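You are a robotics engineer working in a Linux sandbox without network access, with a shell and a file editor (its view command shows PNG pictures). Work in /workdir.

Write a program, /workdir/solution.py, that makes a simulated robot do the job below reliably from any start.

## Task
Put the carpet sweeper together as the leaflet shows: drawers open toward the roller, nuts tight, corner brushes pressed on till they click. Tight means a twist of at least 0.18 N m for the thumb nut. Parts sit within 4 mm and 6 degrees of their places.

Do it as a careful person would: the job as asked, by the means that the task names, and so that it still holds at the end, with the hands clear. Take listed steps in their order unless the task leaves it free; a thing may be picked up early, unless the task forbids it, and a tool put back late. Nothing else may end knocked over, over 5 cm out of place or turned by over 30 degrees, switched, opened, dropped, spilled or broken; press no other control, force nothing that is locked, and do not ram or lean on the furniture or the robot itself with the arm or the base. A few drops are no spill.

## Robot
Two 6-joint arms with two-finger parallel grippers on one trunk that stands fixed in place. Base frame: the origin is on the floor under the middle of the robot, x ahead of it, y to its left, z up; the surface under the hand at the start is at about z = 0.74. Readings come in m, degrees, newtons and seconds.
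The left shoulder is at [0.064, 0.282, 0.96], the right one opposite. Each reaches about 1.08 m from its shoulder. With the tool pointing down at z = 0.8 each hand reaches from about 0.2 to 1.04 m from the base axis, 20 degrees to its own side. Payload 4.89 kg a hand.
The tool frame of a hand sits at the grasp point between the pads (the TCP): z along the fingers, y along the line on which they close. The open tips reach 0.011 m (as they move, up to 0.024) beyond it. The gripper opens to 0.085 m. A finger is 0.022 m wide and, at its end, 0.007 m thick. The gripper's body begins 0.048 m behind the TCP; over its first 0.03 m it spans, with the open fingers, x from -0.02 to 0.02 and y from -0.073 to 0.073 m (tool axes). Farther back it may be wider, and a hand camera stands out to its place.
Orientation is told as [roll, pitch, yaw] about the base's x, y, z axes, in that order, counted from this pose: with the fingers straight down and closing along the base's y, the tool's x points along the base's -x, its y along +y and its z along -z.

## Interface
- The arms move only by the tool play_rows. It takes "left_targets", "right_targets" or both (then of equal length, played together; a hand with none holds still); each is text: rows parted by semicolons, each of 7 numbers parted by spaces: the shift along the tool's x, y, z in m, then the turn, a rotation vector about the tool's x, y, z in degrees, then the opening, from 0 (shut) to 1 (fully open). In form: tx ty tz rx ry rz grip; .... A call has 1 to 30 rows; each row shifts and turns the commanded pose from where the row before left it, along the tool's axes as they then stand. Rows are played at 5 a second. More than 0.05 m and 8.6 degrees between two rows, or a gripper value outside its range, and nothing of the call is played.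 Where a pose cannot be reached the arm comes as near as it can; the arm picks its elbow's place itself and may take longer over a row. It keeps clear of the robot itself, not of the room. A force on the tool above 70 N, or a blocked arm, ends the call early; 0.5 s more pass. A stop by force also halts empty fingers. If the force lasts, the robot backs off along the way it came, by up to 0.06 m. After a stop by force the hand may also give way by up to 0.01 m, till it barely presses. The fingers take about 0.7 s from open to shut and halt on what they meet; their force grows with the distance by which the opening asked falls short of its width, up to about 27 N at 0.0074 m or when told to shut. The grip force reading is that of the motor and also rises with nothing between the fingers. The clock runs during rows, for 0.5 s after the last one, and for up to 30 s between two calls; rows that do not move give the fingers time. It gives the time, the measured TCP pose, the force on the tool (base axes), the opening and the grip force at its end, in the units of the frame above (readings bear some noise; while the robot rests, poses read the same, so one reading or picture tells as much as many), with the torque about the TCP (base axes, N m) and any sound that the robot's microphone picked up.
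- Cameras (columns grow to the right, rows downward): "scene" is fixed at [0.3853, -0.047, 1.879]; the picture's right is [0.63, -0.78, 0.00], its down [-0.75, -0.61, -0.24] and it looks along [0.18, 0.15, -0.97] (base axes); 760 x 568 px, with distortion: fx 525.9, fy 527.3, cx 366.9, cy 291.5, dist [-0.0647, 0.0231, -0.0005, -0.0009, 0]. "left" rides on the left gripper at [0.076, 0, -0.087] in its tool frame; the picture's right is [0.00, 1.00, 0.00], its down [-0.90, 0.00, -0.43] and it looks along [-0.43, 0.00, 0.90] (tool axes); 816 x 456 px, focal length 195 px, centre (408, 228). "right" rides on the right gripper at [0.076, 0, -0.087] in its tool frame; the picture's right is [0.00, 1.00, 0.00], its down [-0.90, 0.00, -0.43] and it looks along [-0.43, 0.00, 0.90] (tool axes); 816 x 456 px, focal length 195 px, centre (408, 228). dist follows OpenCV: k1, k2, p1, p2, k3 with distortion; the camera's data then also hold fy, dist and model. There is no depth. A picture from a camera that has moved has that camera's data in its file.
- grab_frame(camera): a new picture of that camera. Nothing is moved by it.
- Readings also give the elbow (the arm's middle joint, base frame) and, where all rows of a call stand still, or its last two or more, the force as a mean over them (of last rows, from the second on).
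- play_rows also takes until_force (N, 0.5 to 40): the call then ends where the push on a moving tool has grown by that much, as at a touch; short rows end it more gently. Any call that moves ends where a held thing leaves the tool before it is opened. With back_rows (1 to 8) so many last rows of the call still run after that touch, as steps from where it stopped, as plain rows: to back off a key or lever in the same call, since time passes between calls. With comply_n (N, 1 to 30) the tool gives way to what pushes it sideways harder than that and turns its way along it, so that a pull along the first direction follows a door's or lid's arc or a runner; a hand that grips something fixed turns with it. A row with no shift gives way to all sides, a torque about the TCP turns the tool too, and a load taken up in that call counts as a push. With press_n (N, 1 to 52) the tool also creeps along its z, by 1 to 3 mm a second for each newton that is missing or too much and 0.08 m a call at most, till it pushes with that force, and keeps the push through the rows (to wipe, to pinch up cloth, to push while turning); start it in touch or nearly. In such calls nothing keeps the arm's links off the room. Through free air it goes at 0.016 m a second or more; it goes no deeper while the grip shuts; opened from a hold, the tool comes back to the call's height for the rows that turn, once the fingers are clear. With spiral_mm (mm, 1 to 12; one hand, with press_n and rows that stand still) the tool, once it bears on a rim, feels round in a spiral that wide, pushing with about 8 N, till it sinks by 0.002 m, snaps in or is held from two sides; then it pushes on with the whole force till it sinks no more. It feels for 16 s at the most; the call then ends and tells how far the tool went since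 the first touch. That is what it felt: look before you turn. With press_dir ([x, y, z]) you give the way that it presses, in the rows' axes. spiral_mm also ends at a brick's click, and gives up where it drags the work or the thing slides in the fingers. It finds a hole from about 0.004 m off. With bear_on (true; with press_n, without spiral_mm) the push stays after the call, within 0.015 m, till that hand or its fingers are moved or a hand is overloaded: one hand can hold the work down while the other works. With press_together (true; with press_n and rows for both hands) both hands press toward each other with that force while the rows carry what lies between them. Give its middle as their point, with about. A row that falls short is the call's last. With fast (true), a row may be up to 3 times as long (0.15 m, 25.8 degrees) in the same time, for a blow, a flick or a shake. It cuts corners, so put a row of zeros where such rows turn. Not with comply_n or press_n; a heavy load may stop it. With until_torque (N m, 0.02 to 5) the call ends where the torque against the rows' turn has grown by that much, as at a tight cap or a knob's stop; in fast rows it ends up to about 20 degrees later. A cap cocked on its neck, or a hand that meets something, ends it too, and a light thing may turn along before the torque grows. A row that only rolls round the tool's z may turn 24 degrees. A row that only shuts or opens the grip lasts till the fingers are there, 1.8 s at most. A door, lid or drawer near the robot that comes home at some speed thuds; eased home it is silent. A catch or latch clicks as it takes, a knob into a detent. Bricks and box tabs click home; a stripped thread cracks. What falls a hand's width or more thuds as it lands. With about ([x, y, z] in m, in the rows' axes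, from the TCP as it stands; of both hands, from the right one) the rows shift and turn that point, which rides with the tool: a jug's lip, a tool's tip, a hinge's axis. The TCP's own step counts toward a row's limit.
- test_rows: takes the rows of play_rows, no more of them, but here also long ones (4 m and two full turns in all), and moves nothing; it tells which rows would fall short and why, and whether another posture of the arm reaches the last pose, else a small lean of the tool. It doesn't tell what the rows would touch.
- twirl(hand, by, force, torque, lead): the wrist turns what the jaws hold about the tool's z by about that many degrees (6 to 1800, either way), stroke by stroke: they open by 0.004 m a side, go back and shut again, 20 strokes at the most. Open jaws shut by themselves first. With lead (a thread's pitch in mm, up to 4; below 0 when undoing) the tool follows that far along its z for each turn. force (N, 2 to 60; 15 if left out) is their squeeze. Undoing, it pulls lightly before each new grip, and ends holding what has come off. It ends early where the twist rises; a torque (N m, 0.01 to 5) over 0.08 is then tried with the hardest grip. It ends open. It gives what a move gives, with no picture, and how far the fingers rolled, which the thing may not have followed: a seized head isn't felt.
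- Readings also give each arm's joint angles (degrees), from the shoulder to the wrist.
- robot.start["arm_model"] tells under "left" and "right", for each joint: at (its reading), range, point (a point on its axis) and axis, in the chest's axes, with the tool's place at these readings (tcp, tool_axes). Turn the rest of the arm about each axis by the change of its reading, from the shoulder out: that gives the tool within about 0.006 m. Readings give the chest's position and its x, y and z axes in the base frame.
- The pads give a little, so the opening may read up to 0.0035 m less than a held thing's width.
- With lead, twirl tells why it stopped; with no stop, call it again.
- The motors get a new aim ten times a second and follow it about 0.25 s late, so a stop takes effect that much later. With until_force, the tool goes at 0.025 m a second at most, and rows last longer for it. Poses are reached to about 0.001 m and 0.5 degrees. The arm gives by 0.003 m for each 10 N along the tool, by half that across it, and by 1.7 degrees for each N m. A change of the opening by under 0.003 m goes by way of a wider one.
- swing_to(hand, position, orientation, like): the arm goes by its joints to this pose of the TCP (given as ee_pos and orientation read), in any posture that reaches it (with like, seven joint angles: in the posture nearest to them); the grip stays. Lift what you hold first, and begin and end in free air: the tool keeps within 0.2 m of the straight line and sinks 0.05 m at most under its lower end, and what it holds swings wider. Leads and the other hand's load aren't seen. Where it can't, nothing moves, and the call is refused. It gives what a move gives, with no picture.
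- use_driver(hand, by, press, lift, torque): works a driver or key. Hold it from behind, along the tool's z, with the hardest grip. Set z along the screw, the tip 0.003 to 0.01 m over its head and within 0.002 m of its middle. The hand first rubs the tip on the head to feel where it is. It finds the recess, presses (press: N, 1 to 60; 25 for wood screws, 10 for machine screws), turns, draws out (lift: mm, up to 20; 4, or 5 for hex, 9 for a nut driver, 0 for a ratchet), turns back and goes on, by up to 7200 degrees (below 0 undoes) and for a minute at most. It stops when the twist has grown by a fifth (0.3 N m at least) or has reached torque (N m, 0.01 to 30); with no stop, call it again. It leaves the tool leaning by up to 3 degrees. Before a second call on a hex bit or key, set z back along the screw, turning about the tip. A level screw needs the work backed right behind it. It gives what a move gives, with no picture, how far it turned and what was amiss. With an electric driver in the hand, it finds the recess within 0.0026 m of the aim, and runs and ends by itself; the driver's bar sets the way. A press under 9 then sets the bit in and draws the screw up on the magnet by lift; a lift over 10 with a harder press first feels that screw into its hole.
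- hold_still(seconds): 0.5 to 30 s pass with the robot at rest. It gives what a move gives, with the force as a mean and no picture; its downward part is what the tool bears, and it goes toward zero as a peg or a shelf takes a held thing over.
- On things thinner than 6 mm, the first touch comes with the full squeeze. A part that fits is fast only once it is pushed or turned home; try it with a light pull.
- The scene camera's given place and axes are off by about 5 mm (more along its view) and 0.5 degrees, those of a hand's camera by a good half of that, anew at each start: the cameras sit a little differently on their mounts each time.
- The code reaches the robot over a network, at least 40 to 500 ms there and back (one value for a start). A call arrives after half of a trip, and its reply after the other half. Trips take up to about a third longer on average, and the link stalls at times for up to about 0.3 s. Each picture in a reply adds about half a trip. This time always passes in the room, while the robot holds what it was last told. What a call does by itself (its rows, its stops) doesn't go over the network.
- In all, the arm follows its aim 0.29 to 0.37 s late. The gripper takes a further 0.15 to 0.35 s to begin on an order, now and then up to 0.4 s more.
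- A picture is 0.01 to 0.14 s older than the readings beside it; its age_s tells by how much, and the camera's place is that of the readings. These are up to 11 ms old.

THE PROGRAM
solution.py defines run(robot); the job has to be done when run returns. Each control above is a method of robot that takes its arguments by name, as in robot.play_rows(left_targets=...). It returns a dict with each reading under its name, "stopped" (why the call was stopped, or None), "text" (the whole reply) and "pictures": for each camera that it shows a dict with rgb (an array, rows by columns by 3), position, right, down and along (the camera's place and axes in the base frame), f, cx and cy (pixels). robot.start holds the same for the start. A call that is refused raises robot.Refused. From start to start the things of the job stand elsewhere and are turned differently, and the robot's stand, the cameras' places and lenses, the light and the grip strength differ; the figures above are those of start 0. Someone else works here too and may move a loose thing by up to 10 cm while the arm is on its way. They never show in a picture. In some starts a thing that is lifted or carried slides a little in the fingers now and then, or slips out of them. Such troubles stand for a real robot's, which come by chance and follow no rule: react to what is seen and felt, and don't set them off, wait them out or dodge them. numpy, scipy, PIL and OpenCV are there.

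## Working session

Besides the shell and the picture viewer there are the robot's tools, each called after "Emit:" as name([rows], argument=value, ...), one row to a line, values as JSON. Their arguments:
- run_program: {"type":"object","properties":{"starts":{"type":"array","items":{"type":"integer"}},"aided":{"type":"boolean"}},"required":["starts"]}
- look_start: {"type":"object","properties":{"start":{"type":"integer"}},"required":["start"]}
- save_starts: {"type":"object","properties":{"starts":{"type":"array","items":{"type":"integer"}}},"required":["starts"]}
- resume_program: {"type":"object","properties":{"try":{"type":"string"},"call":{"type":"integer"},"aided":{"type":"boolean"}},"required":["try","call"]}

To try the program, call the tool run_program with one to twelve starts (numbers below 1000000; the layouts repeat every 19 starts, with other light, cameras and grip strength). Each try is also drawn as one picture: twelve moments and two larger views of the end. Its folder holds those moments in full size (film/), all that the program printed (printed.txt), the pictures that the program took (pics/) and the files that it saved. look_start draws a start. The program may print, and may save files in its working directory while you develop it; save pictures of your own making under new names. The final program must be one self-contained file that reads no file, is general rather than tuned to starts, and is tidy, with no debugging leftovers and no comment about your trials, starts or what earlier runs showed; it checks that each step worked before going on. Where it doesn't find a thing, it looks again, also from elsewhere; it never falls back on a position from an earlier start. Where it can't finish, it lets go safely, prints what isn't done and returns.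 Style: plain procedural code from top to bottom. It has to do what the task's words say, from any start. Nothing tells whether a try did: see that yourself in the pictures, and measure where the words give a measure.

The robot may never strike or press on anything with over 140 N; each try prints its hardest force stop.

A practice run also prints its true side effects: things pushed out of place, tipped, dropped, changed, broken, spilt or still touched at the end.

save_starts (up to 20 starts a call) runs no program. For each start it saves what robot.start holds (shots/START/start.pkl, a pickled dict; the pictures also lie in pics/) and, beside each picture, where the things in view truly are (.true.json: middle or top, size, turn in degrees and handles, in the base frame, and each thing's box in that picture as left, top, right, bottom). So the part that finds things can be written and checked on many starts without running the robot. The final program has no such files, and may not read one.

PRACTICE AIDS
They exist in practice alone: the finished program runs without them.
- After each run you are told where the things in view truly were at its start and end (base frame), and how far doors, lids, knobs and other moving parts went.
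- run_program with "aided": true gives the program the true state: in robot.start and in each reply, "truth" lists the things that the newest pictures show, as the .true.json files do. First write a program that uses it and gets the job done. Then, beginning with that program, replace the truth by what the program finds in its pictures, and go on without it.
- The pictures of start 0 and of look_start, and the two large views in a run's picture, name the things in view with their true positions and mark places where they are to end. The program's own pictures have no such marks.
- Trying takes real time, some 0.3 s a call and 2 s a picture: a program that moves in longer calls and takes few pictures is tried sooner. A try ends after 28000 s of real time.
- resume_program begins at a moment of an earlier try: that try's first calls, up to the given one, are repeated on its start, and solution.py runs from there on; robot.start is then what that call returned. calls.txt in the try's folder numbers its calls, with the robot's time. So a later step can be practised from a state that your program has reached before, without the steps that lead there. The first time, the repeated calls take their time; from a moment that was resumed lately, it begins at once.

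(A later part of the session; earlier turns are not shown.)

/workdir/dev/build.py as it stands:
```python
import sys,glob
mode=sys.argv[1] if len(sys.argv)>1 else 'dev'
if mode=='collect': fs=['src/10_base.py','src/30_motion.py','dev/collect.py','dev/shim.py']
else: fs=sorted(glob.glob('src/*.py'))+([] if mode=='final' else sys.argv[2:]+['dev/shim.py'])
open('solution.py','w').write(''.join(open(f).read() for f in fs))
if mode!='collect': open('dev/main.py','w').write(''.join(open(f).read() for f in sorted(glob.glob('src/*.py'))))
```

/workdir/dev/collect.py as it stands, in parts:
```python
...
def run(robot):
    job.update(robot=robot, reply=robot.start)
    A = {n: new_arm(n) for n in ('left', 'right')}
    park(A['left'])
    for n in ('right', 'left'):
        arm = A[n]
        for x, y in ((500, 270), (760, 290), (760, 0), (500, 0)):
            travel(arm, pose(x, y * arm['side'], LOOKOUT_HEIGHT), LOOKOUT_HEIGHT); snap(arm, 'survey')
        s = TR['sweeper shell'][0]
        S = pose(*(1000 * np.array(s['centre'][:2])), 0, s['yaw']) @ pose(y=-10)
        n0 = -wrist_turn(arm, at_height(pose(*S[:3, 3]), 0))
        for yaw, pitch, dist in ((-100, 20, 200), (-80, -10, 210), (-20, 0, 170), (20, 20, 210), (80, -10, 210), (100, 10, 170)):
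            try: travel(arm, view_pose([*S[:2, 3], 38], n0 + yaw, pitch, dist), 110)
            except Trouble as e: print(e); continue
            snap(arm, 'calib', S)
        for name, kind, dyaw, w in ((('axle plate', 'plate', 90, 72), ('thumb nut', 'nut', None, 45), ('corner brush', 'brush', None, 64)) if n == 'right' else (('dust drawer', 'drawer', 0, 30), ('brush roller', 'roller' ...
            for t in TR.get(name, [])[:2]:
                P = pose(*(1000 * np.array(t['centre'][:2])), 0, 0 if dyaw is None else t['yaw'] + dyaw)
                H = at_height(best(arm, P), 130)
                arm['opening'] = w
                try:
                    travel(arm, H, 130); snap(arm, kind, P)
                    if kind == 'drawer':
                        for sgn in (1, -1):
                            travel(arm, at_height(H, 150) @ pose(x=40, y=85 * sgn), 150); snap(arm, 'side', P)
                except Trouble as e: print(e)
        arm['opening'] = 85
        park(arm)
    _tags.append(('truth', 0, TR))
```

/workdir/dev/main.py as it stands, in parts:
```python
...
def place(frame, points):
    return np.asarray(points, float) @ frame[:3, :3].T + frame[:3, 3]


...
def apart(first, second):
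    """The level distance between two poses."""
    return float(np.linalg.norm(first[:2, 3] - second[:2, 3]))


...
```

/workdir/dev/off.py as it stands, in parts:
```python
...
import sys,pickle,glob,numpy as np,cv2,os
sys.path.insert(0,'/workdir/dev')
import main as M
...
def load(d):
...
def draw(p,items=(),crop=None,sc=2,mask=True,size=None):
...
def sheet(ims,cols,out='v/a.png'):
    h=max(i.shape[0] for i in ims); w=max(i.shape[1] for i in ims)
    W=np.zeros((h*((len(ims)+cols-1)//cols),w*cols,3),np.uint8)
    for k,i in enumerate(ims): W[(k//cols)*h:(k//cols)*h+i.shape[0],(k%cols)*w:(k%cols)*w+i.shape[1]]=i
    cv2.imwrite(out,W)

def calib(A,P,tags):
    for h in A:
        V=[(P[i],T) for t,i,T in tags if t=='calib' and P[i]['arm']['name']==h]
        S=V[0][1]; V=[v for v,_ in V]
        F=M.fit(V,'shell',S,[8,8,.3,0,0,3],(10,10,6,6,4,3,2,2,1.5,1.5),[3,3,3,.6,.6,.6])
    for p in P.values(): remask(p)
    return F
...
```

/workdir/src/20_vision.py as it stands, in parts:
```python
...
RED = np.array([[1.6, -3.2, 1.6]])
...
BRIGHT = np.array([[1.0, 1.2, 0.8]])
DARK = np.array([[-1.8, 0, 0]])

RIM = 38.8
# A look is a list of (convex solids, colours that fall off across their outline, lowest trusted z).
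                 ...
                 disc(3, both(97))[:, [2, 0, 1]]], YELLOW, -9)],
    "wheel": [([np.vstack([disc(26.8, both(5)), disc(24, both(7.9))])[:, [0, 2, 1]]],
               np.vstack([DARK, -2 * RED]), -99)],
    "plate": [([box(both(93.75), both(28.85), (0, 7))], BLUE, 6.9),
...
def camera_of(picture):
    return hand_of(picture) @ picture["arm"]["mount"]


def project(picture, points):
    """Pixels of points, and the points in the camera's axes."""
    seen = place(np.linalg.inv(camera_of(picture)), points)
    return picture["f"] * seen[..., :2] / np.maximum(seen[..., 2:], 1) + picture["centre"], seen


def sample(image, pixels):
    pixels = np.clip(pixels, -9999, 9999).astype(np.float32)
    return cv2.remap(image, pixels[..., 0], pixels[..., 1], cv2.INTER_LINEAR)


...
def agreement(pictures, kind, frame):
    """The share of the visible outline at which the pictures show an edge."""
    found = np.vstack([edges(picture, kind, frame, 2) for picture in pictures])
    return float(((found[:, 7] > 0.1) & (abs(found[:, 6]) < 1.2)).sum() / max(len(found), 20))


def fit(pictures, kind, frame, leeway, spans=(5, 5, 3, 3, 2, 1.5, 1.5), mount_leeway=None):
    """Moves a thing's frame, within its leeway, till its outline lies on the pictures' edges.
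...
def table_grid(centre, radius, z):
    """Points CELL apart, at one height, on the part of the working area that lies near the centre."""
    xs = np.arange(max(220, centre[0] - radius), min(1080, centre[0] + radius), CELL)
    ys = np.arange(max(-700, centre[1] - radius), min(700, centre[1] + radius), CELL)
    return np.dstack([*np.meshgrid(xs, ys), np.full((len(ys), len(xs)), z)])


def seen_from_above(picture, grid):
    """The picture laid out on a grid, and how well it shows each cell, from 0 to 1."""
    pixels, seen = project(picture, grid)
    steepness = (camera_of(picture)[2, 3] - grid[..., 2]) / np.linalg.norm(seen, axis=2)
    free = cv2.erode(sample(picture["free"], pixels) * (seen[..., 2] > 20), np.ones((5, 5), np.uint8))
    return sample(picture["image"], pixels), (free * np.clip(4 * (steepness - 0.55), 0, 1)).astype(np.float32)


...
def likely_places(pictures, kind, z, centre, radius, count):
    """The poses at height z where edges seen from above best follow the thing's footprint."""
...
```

View /workdir/v/a.png

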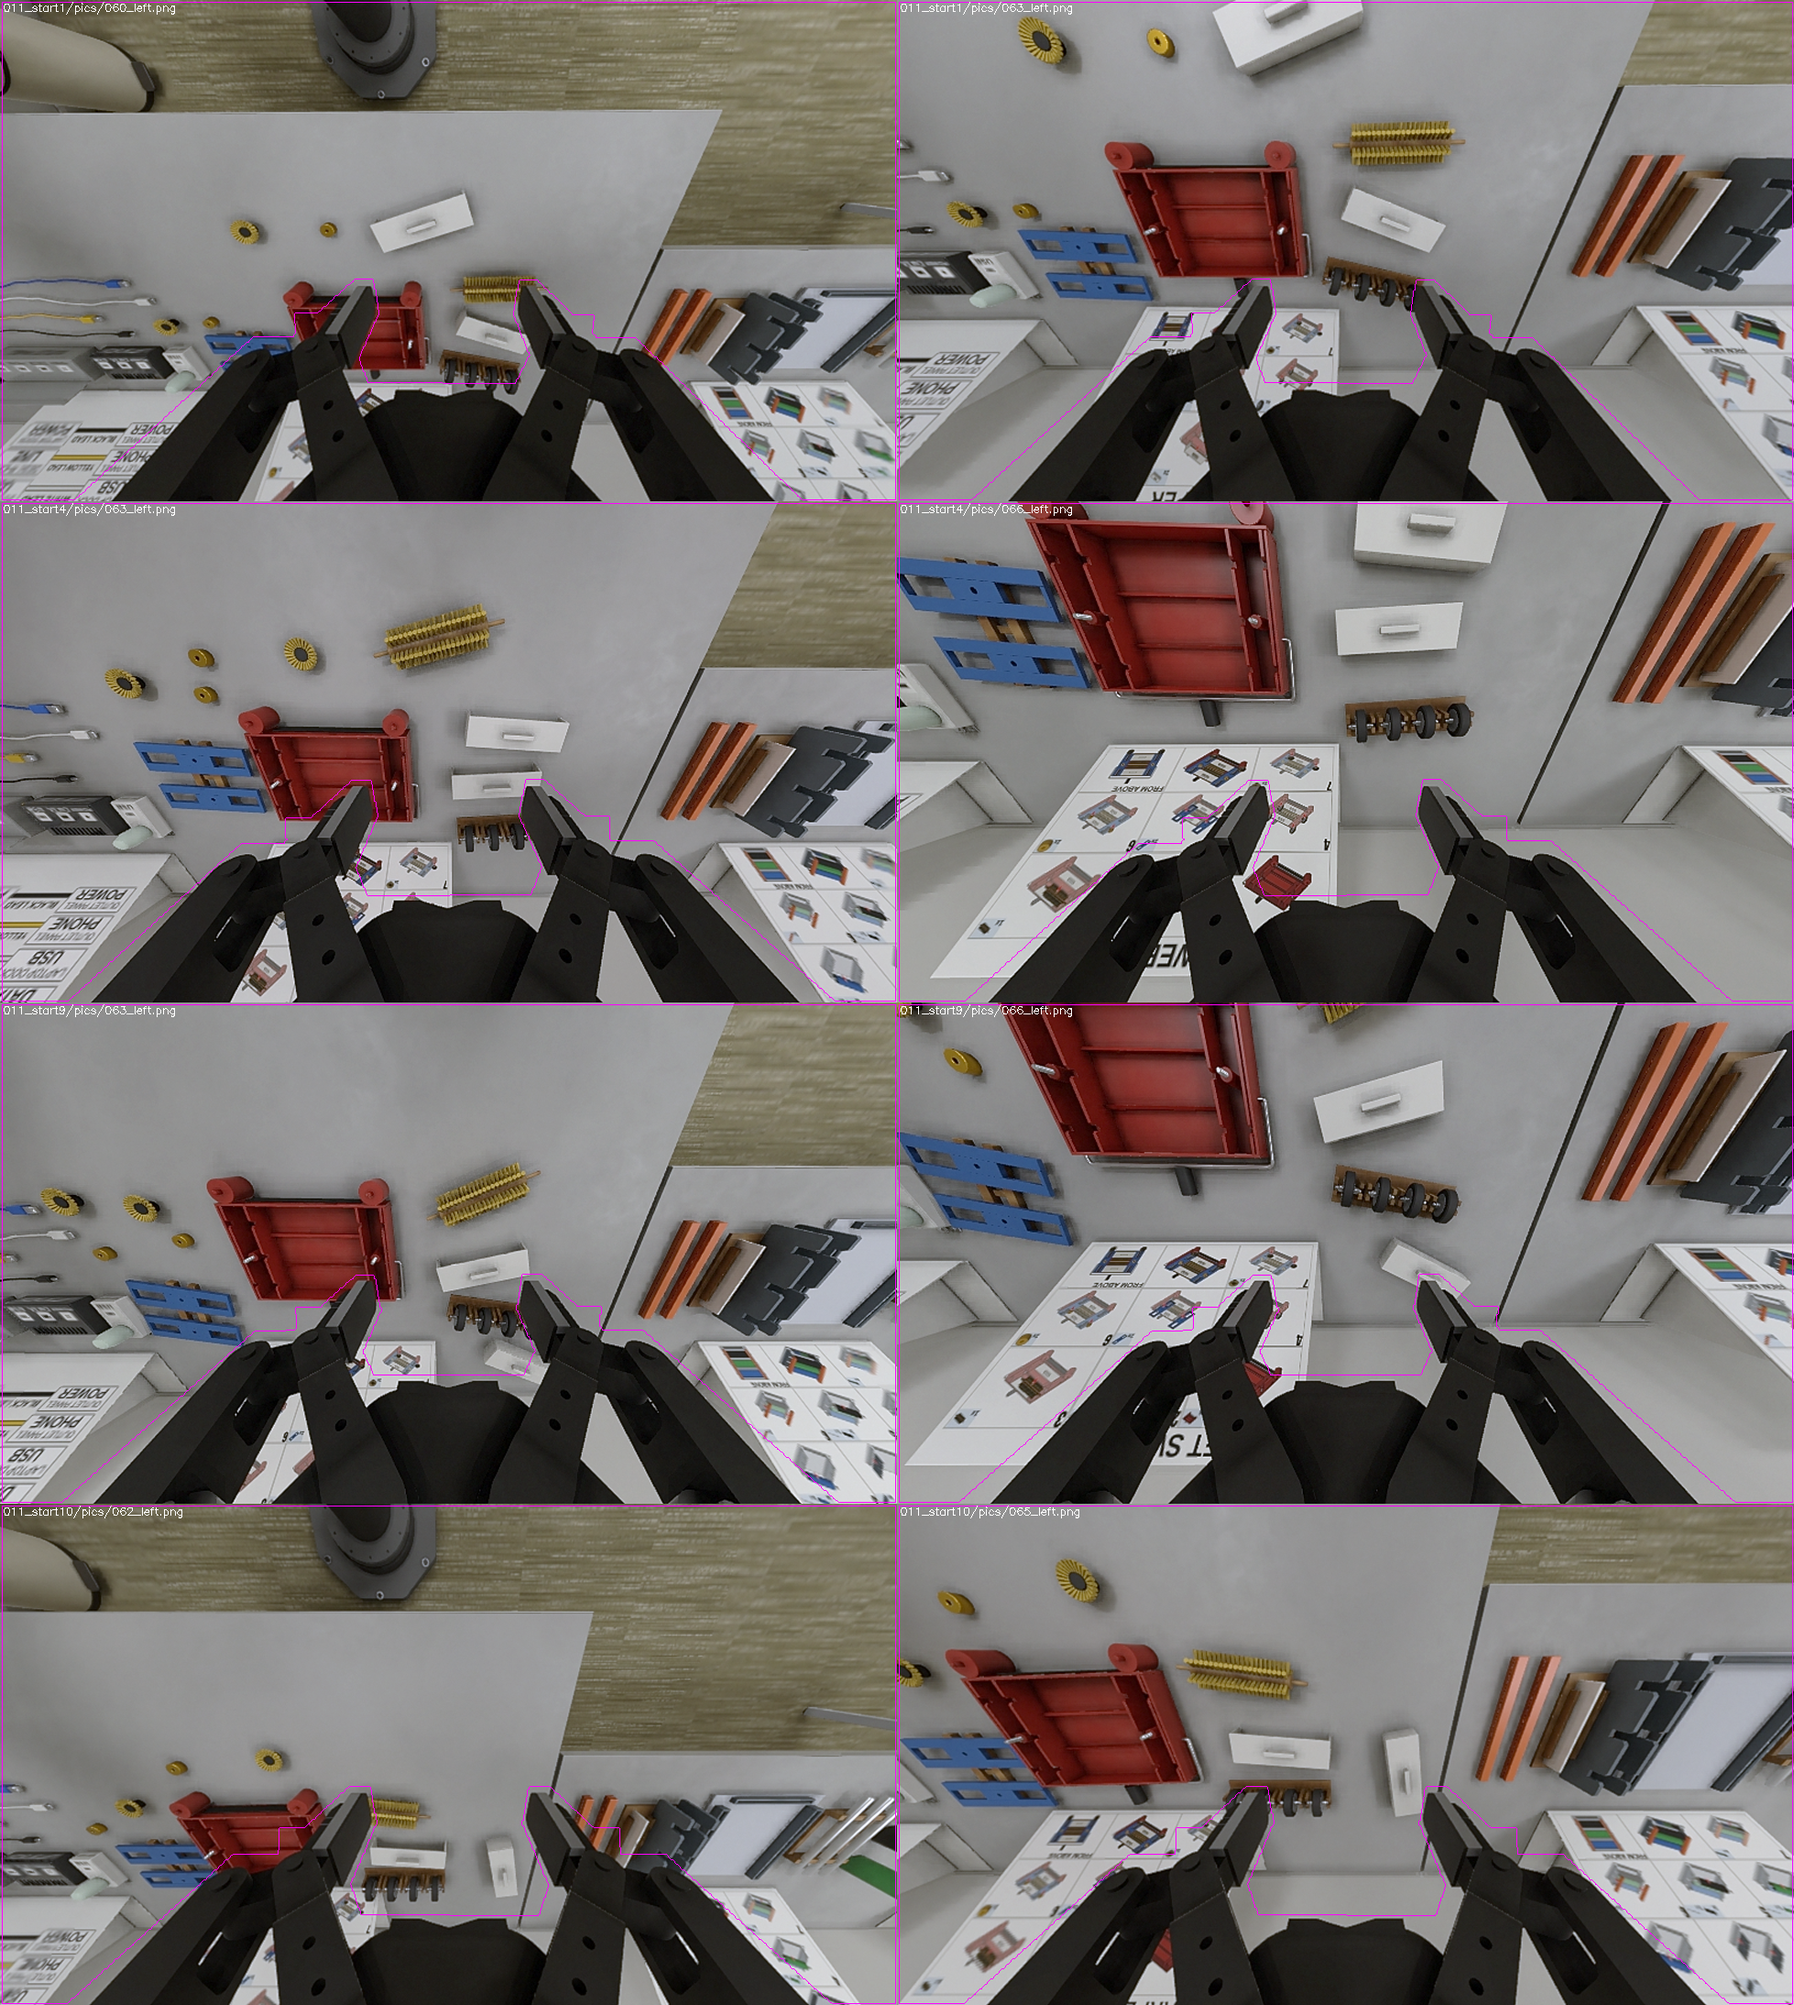

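```bash
cd /workdir && python3 - <<'E'
s=open('src/20_vision.py').read()
s=s.replace('''DARK = np.array([[-1.8, 0, 0]])
''','''DARK = np.array([[-1.8, 0, 0]])
TYRE = np.array([[-3.8, 0, 2.6]])
''')
s=s.replace('''[:, [0, 2, 1]]],
               np.vstack([DARK, -2 * RED]), -99)],''','''[:, [0, 2, 1]]], TYRE, -99)],''')
open('src/20_vision.py','w').write(s)
E
python3 dev/build.py && cat > /tmp/t.py <<'E'
import sys; sys.path.insert(0,'/workdir/dev')
from off import *
import time,json
ims=[]
for k in (1,4,9,10):
    A,P,tags,log=load(f'runs/011_start{k}'); calib(A,P,tags)
    TR=[t for f in glob.glob(f'shots/{k}/pics/*.true.json') for t in json.load(open(f))['things']]
    V0=[P[i] for t,i,T in tags if t=='survey']
    t='wheel'
    for V in ([V0[0],V0[1],V0[4],V0[5]],[V0[4],V0[5]],[V0[5]],[P[i] for t,i,T in tags if t=='wheel'][:1]):
        C=M.likely_places(V,t,34,np.array([650,0]),2000,10); s=''
        for F in C:
            W=[v for v in V if M.apart(M.camera_of(v),F)<330] or V
            F=M.fit(W,t,F,[8,8,0,0,0,4],(4,3,2,1.5))
            d=min([np.linalg.norm(1000*np.array(u['centre'][:2])-F[:2,3]) for u in TR if u['name']=='sweeper wheel']+[999])
            s+=f" [{d:.0f} {M.agreement(W,t,F):.2f}]"
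        print(k,len(V),s)
    g=M.table_grid([850,300],250,38); im,w=M.seen_from_above(V0[5],g); ims.append(cv2.resize(np.clip((im@M.TYRE[0]+2)*120*(w>0),0,255).astype(np.uint8)[...,None].repeat(3,2),None,fx=3,fy=3))
sheet(ims,4)
E
python3 /tmp/t.py
```

```text
1 4  [546 0.31] [108 0.56] [188 0.43] [2 0.83] [2 0.86] [170 0.43] [2 0.96] [941 0.24] [544 0.32] [765 0.13]
1 2  [108 0.56] [188 0.43] [2 0.83] [276 0.38] [2 0.86] [170 0.43] [2 0.96] [259 0.32] [295 0.24] [325 0.24]
1 1  [102 0.28] [188 0.54] [2 0.83] [170 0.43] [2 0.86] [276 0.38] [2 0.96] [325 0.22] [192 0.25] [259 0.32]
1 1  [0 0.98] [96 0.10] [0 0.63] [103 0.26] [102 0.21] [130 0.10] [1 0.57] [110 0.06] [99 0.04] [120 0.33]
4 4  [795 0.26] [0 0.94] [179 0.43] [1 0.82] [249 0.37] [1 0.91] [393 0.69] [312 0.27] [357 0.52] [352 0.40]
4 2  [179 0.43] [0 0.94] [255 0.44] [286 0.55] [249 0.37] [325 0.29] [1 0.82] [269 0.53] [312 0.32] [231 0.43]
4 1  [0 0.94] [166 0.50] [255 0.44] [325 0.31] [182 0.48] [246 0.46] [360 0.37] [1 0.82] [286 0.55] [295 0.48]
4 1  [0 1.00] [2 0.50] [128 0.15] [95 0.21] [98 0.10] [97 0.14] [96 0.21] [3 0.52] [101 0.10] [97 0.19]
9 4  [801 0.28] [0 0.86] [251 0.52] [1 0.86] [444 0.44] [184 0.61] [312 0.44] [776 0.25] [1 0.94] [261 0.11]
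9 2  [185 0.58] [252 0.48] [172 0.45] [0 0.86] [234 0.52] [297 0.47] [1 0.86] [334 0.23] [375 0.34] [250 0.29]
9 1  [174 0.41] [0 0.98] [179 0.54] [328 0.29] [0 0.78] [297 0.47] [231 0.44] [340 0.24] [270 0.48] [1 0.94]
9 1  [1 0.98] [113 0.17] [99 0.10] [76 0.12] [87 0.06] [2 0.55] [176 0.02] [161 0.03] [160 0.05] [155 0.05]
10 4  [405 0.31] [361 0.20] [2 0.75] [347 0.23] [379 0.18] [392 0.17] [340 0.15] [332 0.24] [408 0.29] [364 0.80]
10 2  [361 0.20] [2 0.75] [347 0.23] [379 0.18] [392 0.17] [340 0.15] [332 0.24] [2 0.83] [227 0.24] [205 0.26]
10 1  [361 0.20] [2 0.75] [394 0.21] [347 0.23] [379 0.21] [367 0.22] [340 0.15] [332 0.24] [2 0.83] [228 0.82]
10 1  [167 0.16] [1 0.96] [2 0.56] [4 0.53] [120 0.12] [71 0.40] [135 0.10] [122 0.10] [73 0.43] [100 0.06]
```

View /workdir/v/a.png

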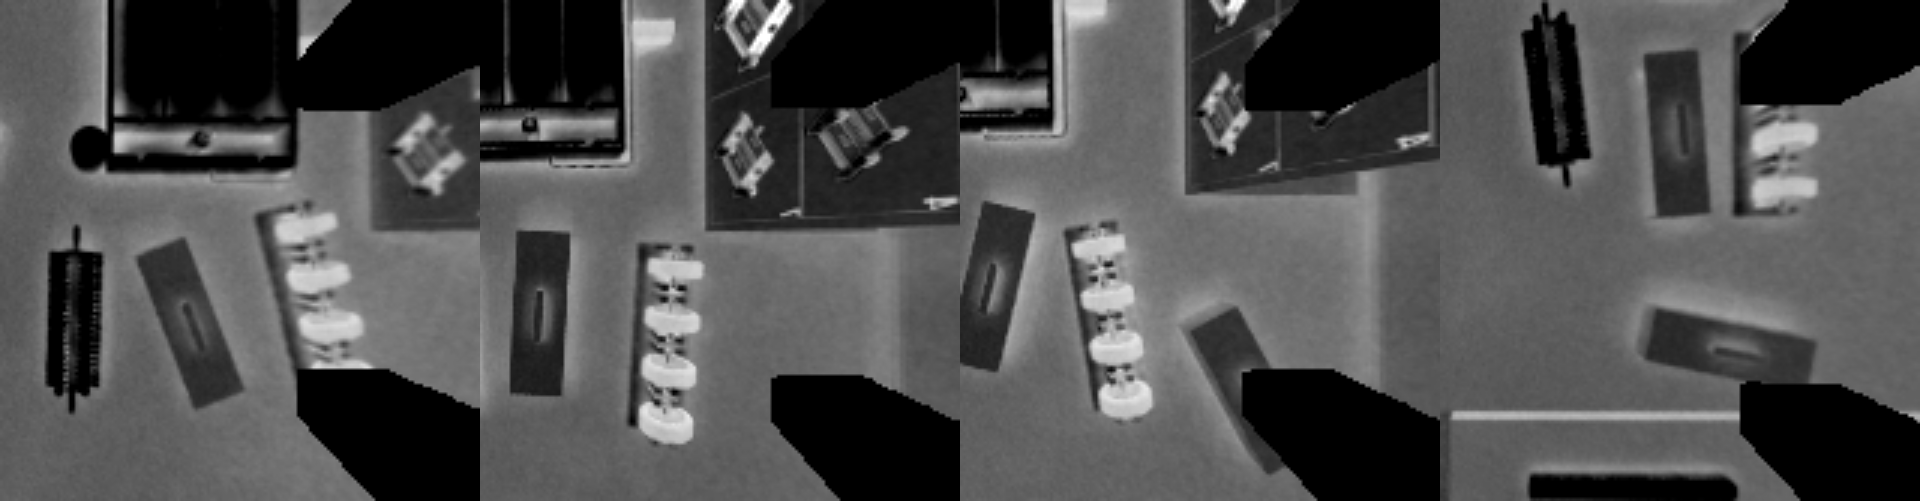

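```bash
cd /workdir && cat > /tmp/t.py <<'E'
import sys; sys.path.insert(0,'/workdir/dev')
from off import *
ims=[]
for k in (1,4,9,10):
    A,P,tags,log=load(f'runs/011_start{k}'); calib(A,P,tags)
    for t,i,T in tags:
        if t=='side':
            p=P[i]; F=M.fit([p],'drawer',T,[8,8,0,0,0,4]); e=M.place(np.linalg.inv(F),M.camera_of(p)[:3,3]); s=np.sign(e[1])
            zs=np.arange(-20,44,2.); g=np.array([[(x,s*26.85,z) for x in np.arange(-60,61,3.)] for z in zs])
            uv=M.project(p,M.place(F,g))[0]; v=M.sample(p['image'],uv).mean(2); 
            print(k,'open  ' if s<0 else 'closed',np.round(e),' '.join('%3d'%(100*x) for x in np.median(v,1)))
            p['label']='open' if s<0 else 'closed'
            ims.append(draw(p,[('drawer',F)],sc=1.6,size=(150,260),mask=False))
print(' '*28,' '.join('%3d'%z for z in zs))
sheet(ims,8)
E
python3 /tmp/t.py
```

```text
1 closed [-39.  89. 241.]  40  39  38  37  35  33  31  30  31  35  44  51  56  57  59  60  62  64  67  69  71  72  74  75  76  79  84  99 123 142 146 145
1 open   [-41. -81. 241.]  82  82  82  81  80  79  78  77  76  76  76  76  76  75  74  74  73  72  72  72  72  71  70  68  65  67  79  99 120 132 133 132
1 open   [ 39. -87. 244.]  89  89  88  88  87  87  86  86  85  85  85  85  84  84  83  83  82  82  81  81  81  80  79  76  74  74  84 105 127 138 137 134
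1 closed [ 38.  80. 240.]  23  22  20  18  15  13  13  13  16  22  30  35  39  41  42  44  46  49  51  53  55  56  58  59  58  60  67  87 114 133 137 137
4 open   [ 37. -85. 235.]  96  96  95  95  94  93  92  90  89  88  87  86  85  84  83  83  82  81  80  79  79  79  77  75  70  65  74 102 136 151 148 144
4 closed [ 35.  85. 235.]  46  44  43  42  40  38  36  35  35  37  43  48  52  53  55  58  61  63  65  68  70  73  75  76  76  77  81  95 127 146 146 143
4 open   [ 34. -86. 236.]  92  91  90  89  88  87  86  84  83  82  81  81  80  79  78  77  76  76  75  75  75  74  73  70  66  62  74 107 141 150 145 142
4 closed [ 36.  84. 235.]  44  44  43  42  40  38  37  36  35  36  39  43  45  46  48  51  53  55  58  60  61  64  65  66  66  68  73  87 123 143 142 139
9 closed [-35.  85. 240.]  40  39  39  38  36  35  33  33  32  35  42  48  51  53  54  56  58  61  63  64  66  67  68  68  69  72  76  91 117 138 141 138
9 open   [-35. -86. 239.]  81  80  80  80  79  78  78  77  76  75  74  74  73  73  72  71  71  70  69  69  69  69  68  65  62  59  68  95 125 137 134 132
9 closed [-34.  83. 241.]  65  65  65  63  62  61  60  59  56  56  64  75  87  93  95  95  96  97  99 100 102 104 105 106 107 108 112 117 126 132 130 127
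10 open   [ 34. -83. 233.]  74  74  73  73  72  72  71  70  70  69  69  69  68  68  67  67  66  65  65  65  65  64  64  60  59  61  76 103 127 135 134 133
10 closed [ 36.  83. 231.]  46  45  45  43  42  40  39  39  40  44  51  57  61  63  65  67  69  70  72  74  77  79  80  81  82  84  91 102 122 134 138 137
10 closed [-34.  85. 233.]  34  33  32  31  30  28  26  25  25  28  33  37  41  42  44  46  48  51  53  55  57  58  59  60  60  62  69  90 120 137 139 137
10 open   [-33. -84. 233.]  84  84  84  83  83  82  81  81  80  79  78  77  77  76  75  74  73  72  71  70  69  68  68  65  63  65  78  99 122 126 121 119
                             -20 -18 -16 -14 -12 -10  -8  -6  -4  -2   0   2   4   6   8  10  12  14  16  18  20  22  24  26  28  30  32  34  36  38  40  42
```

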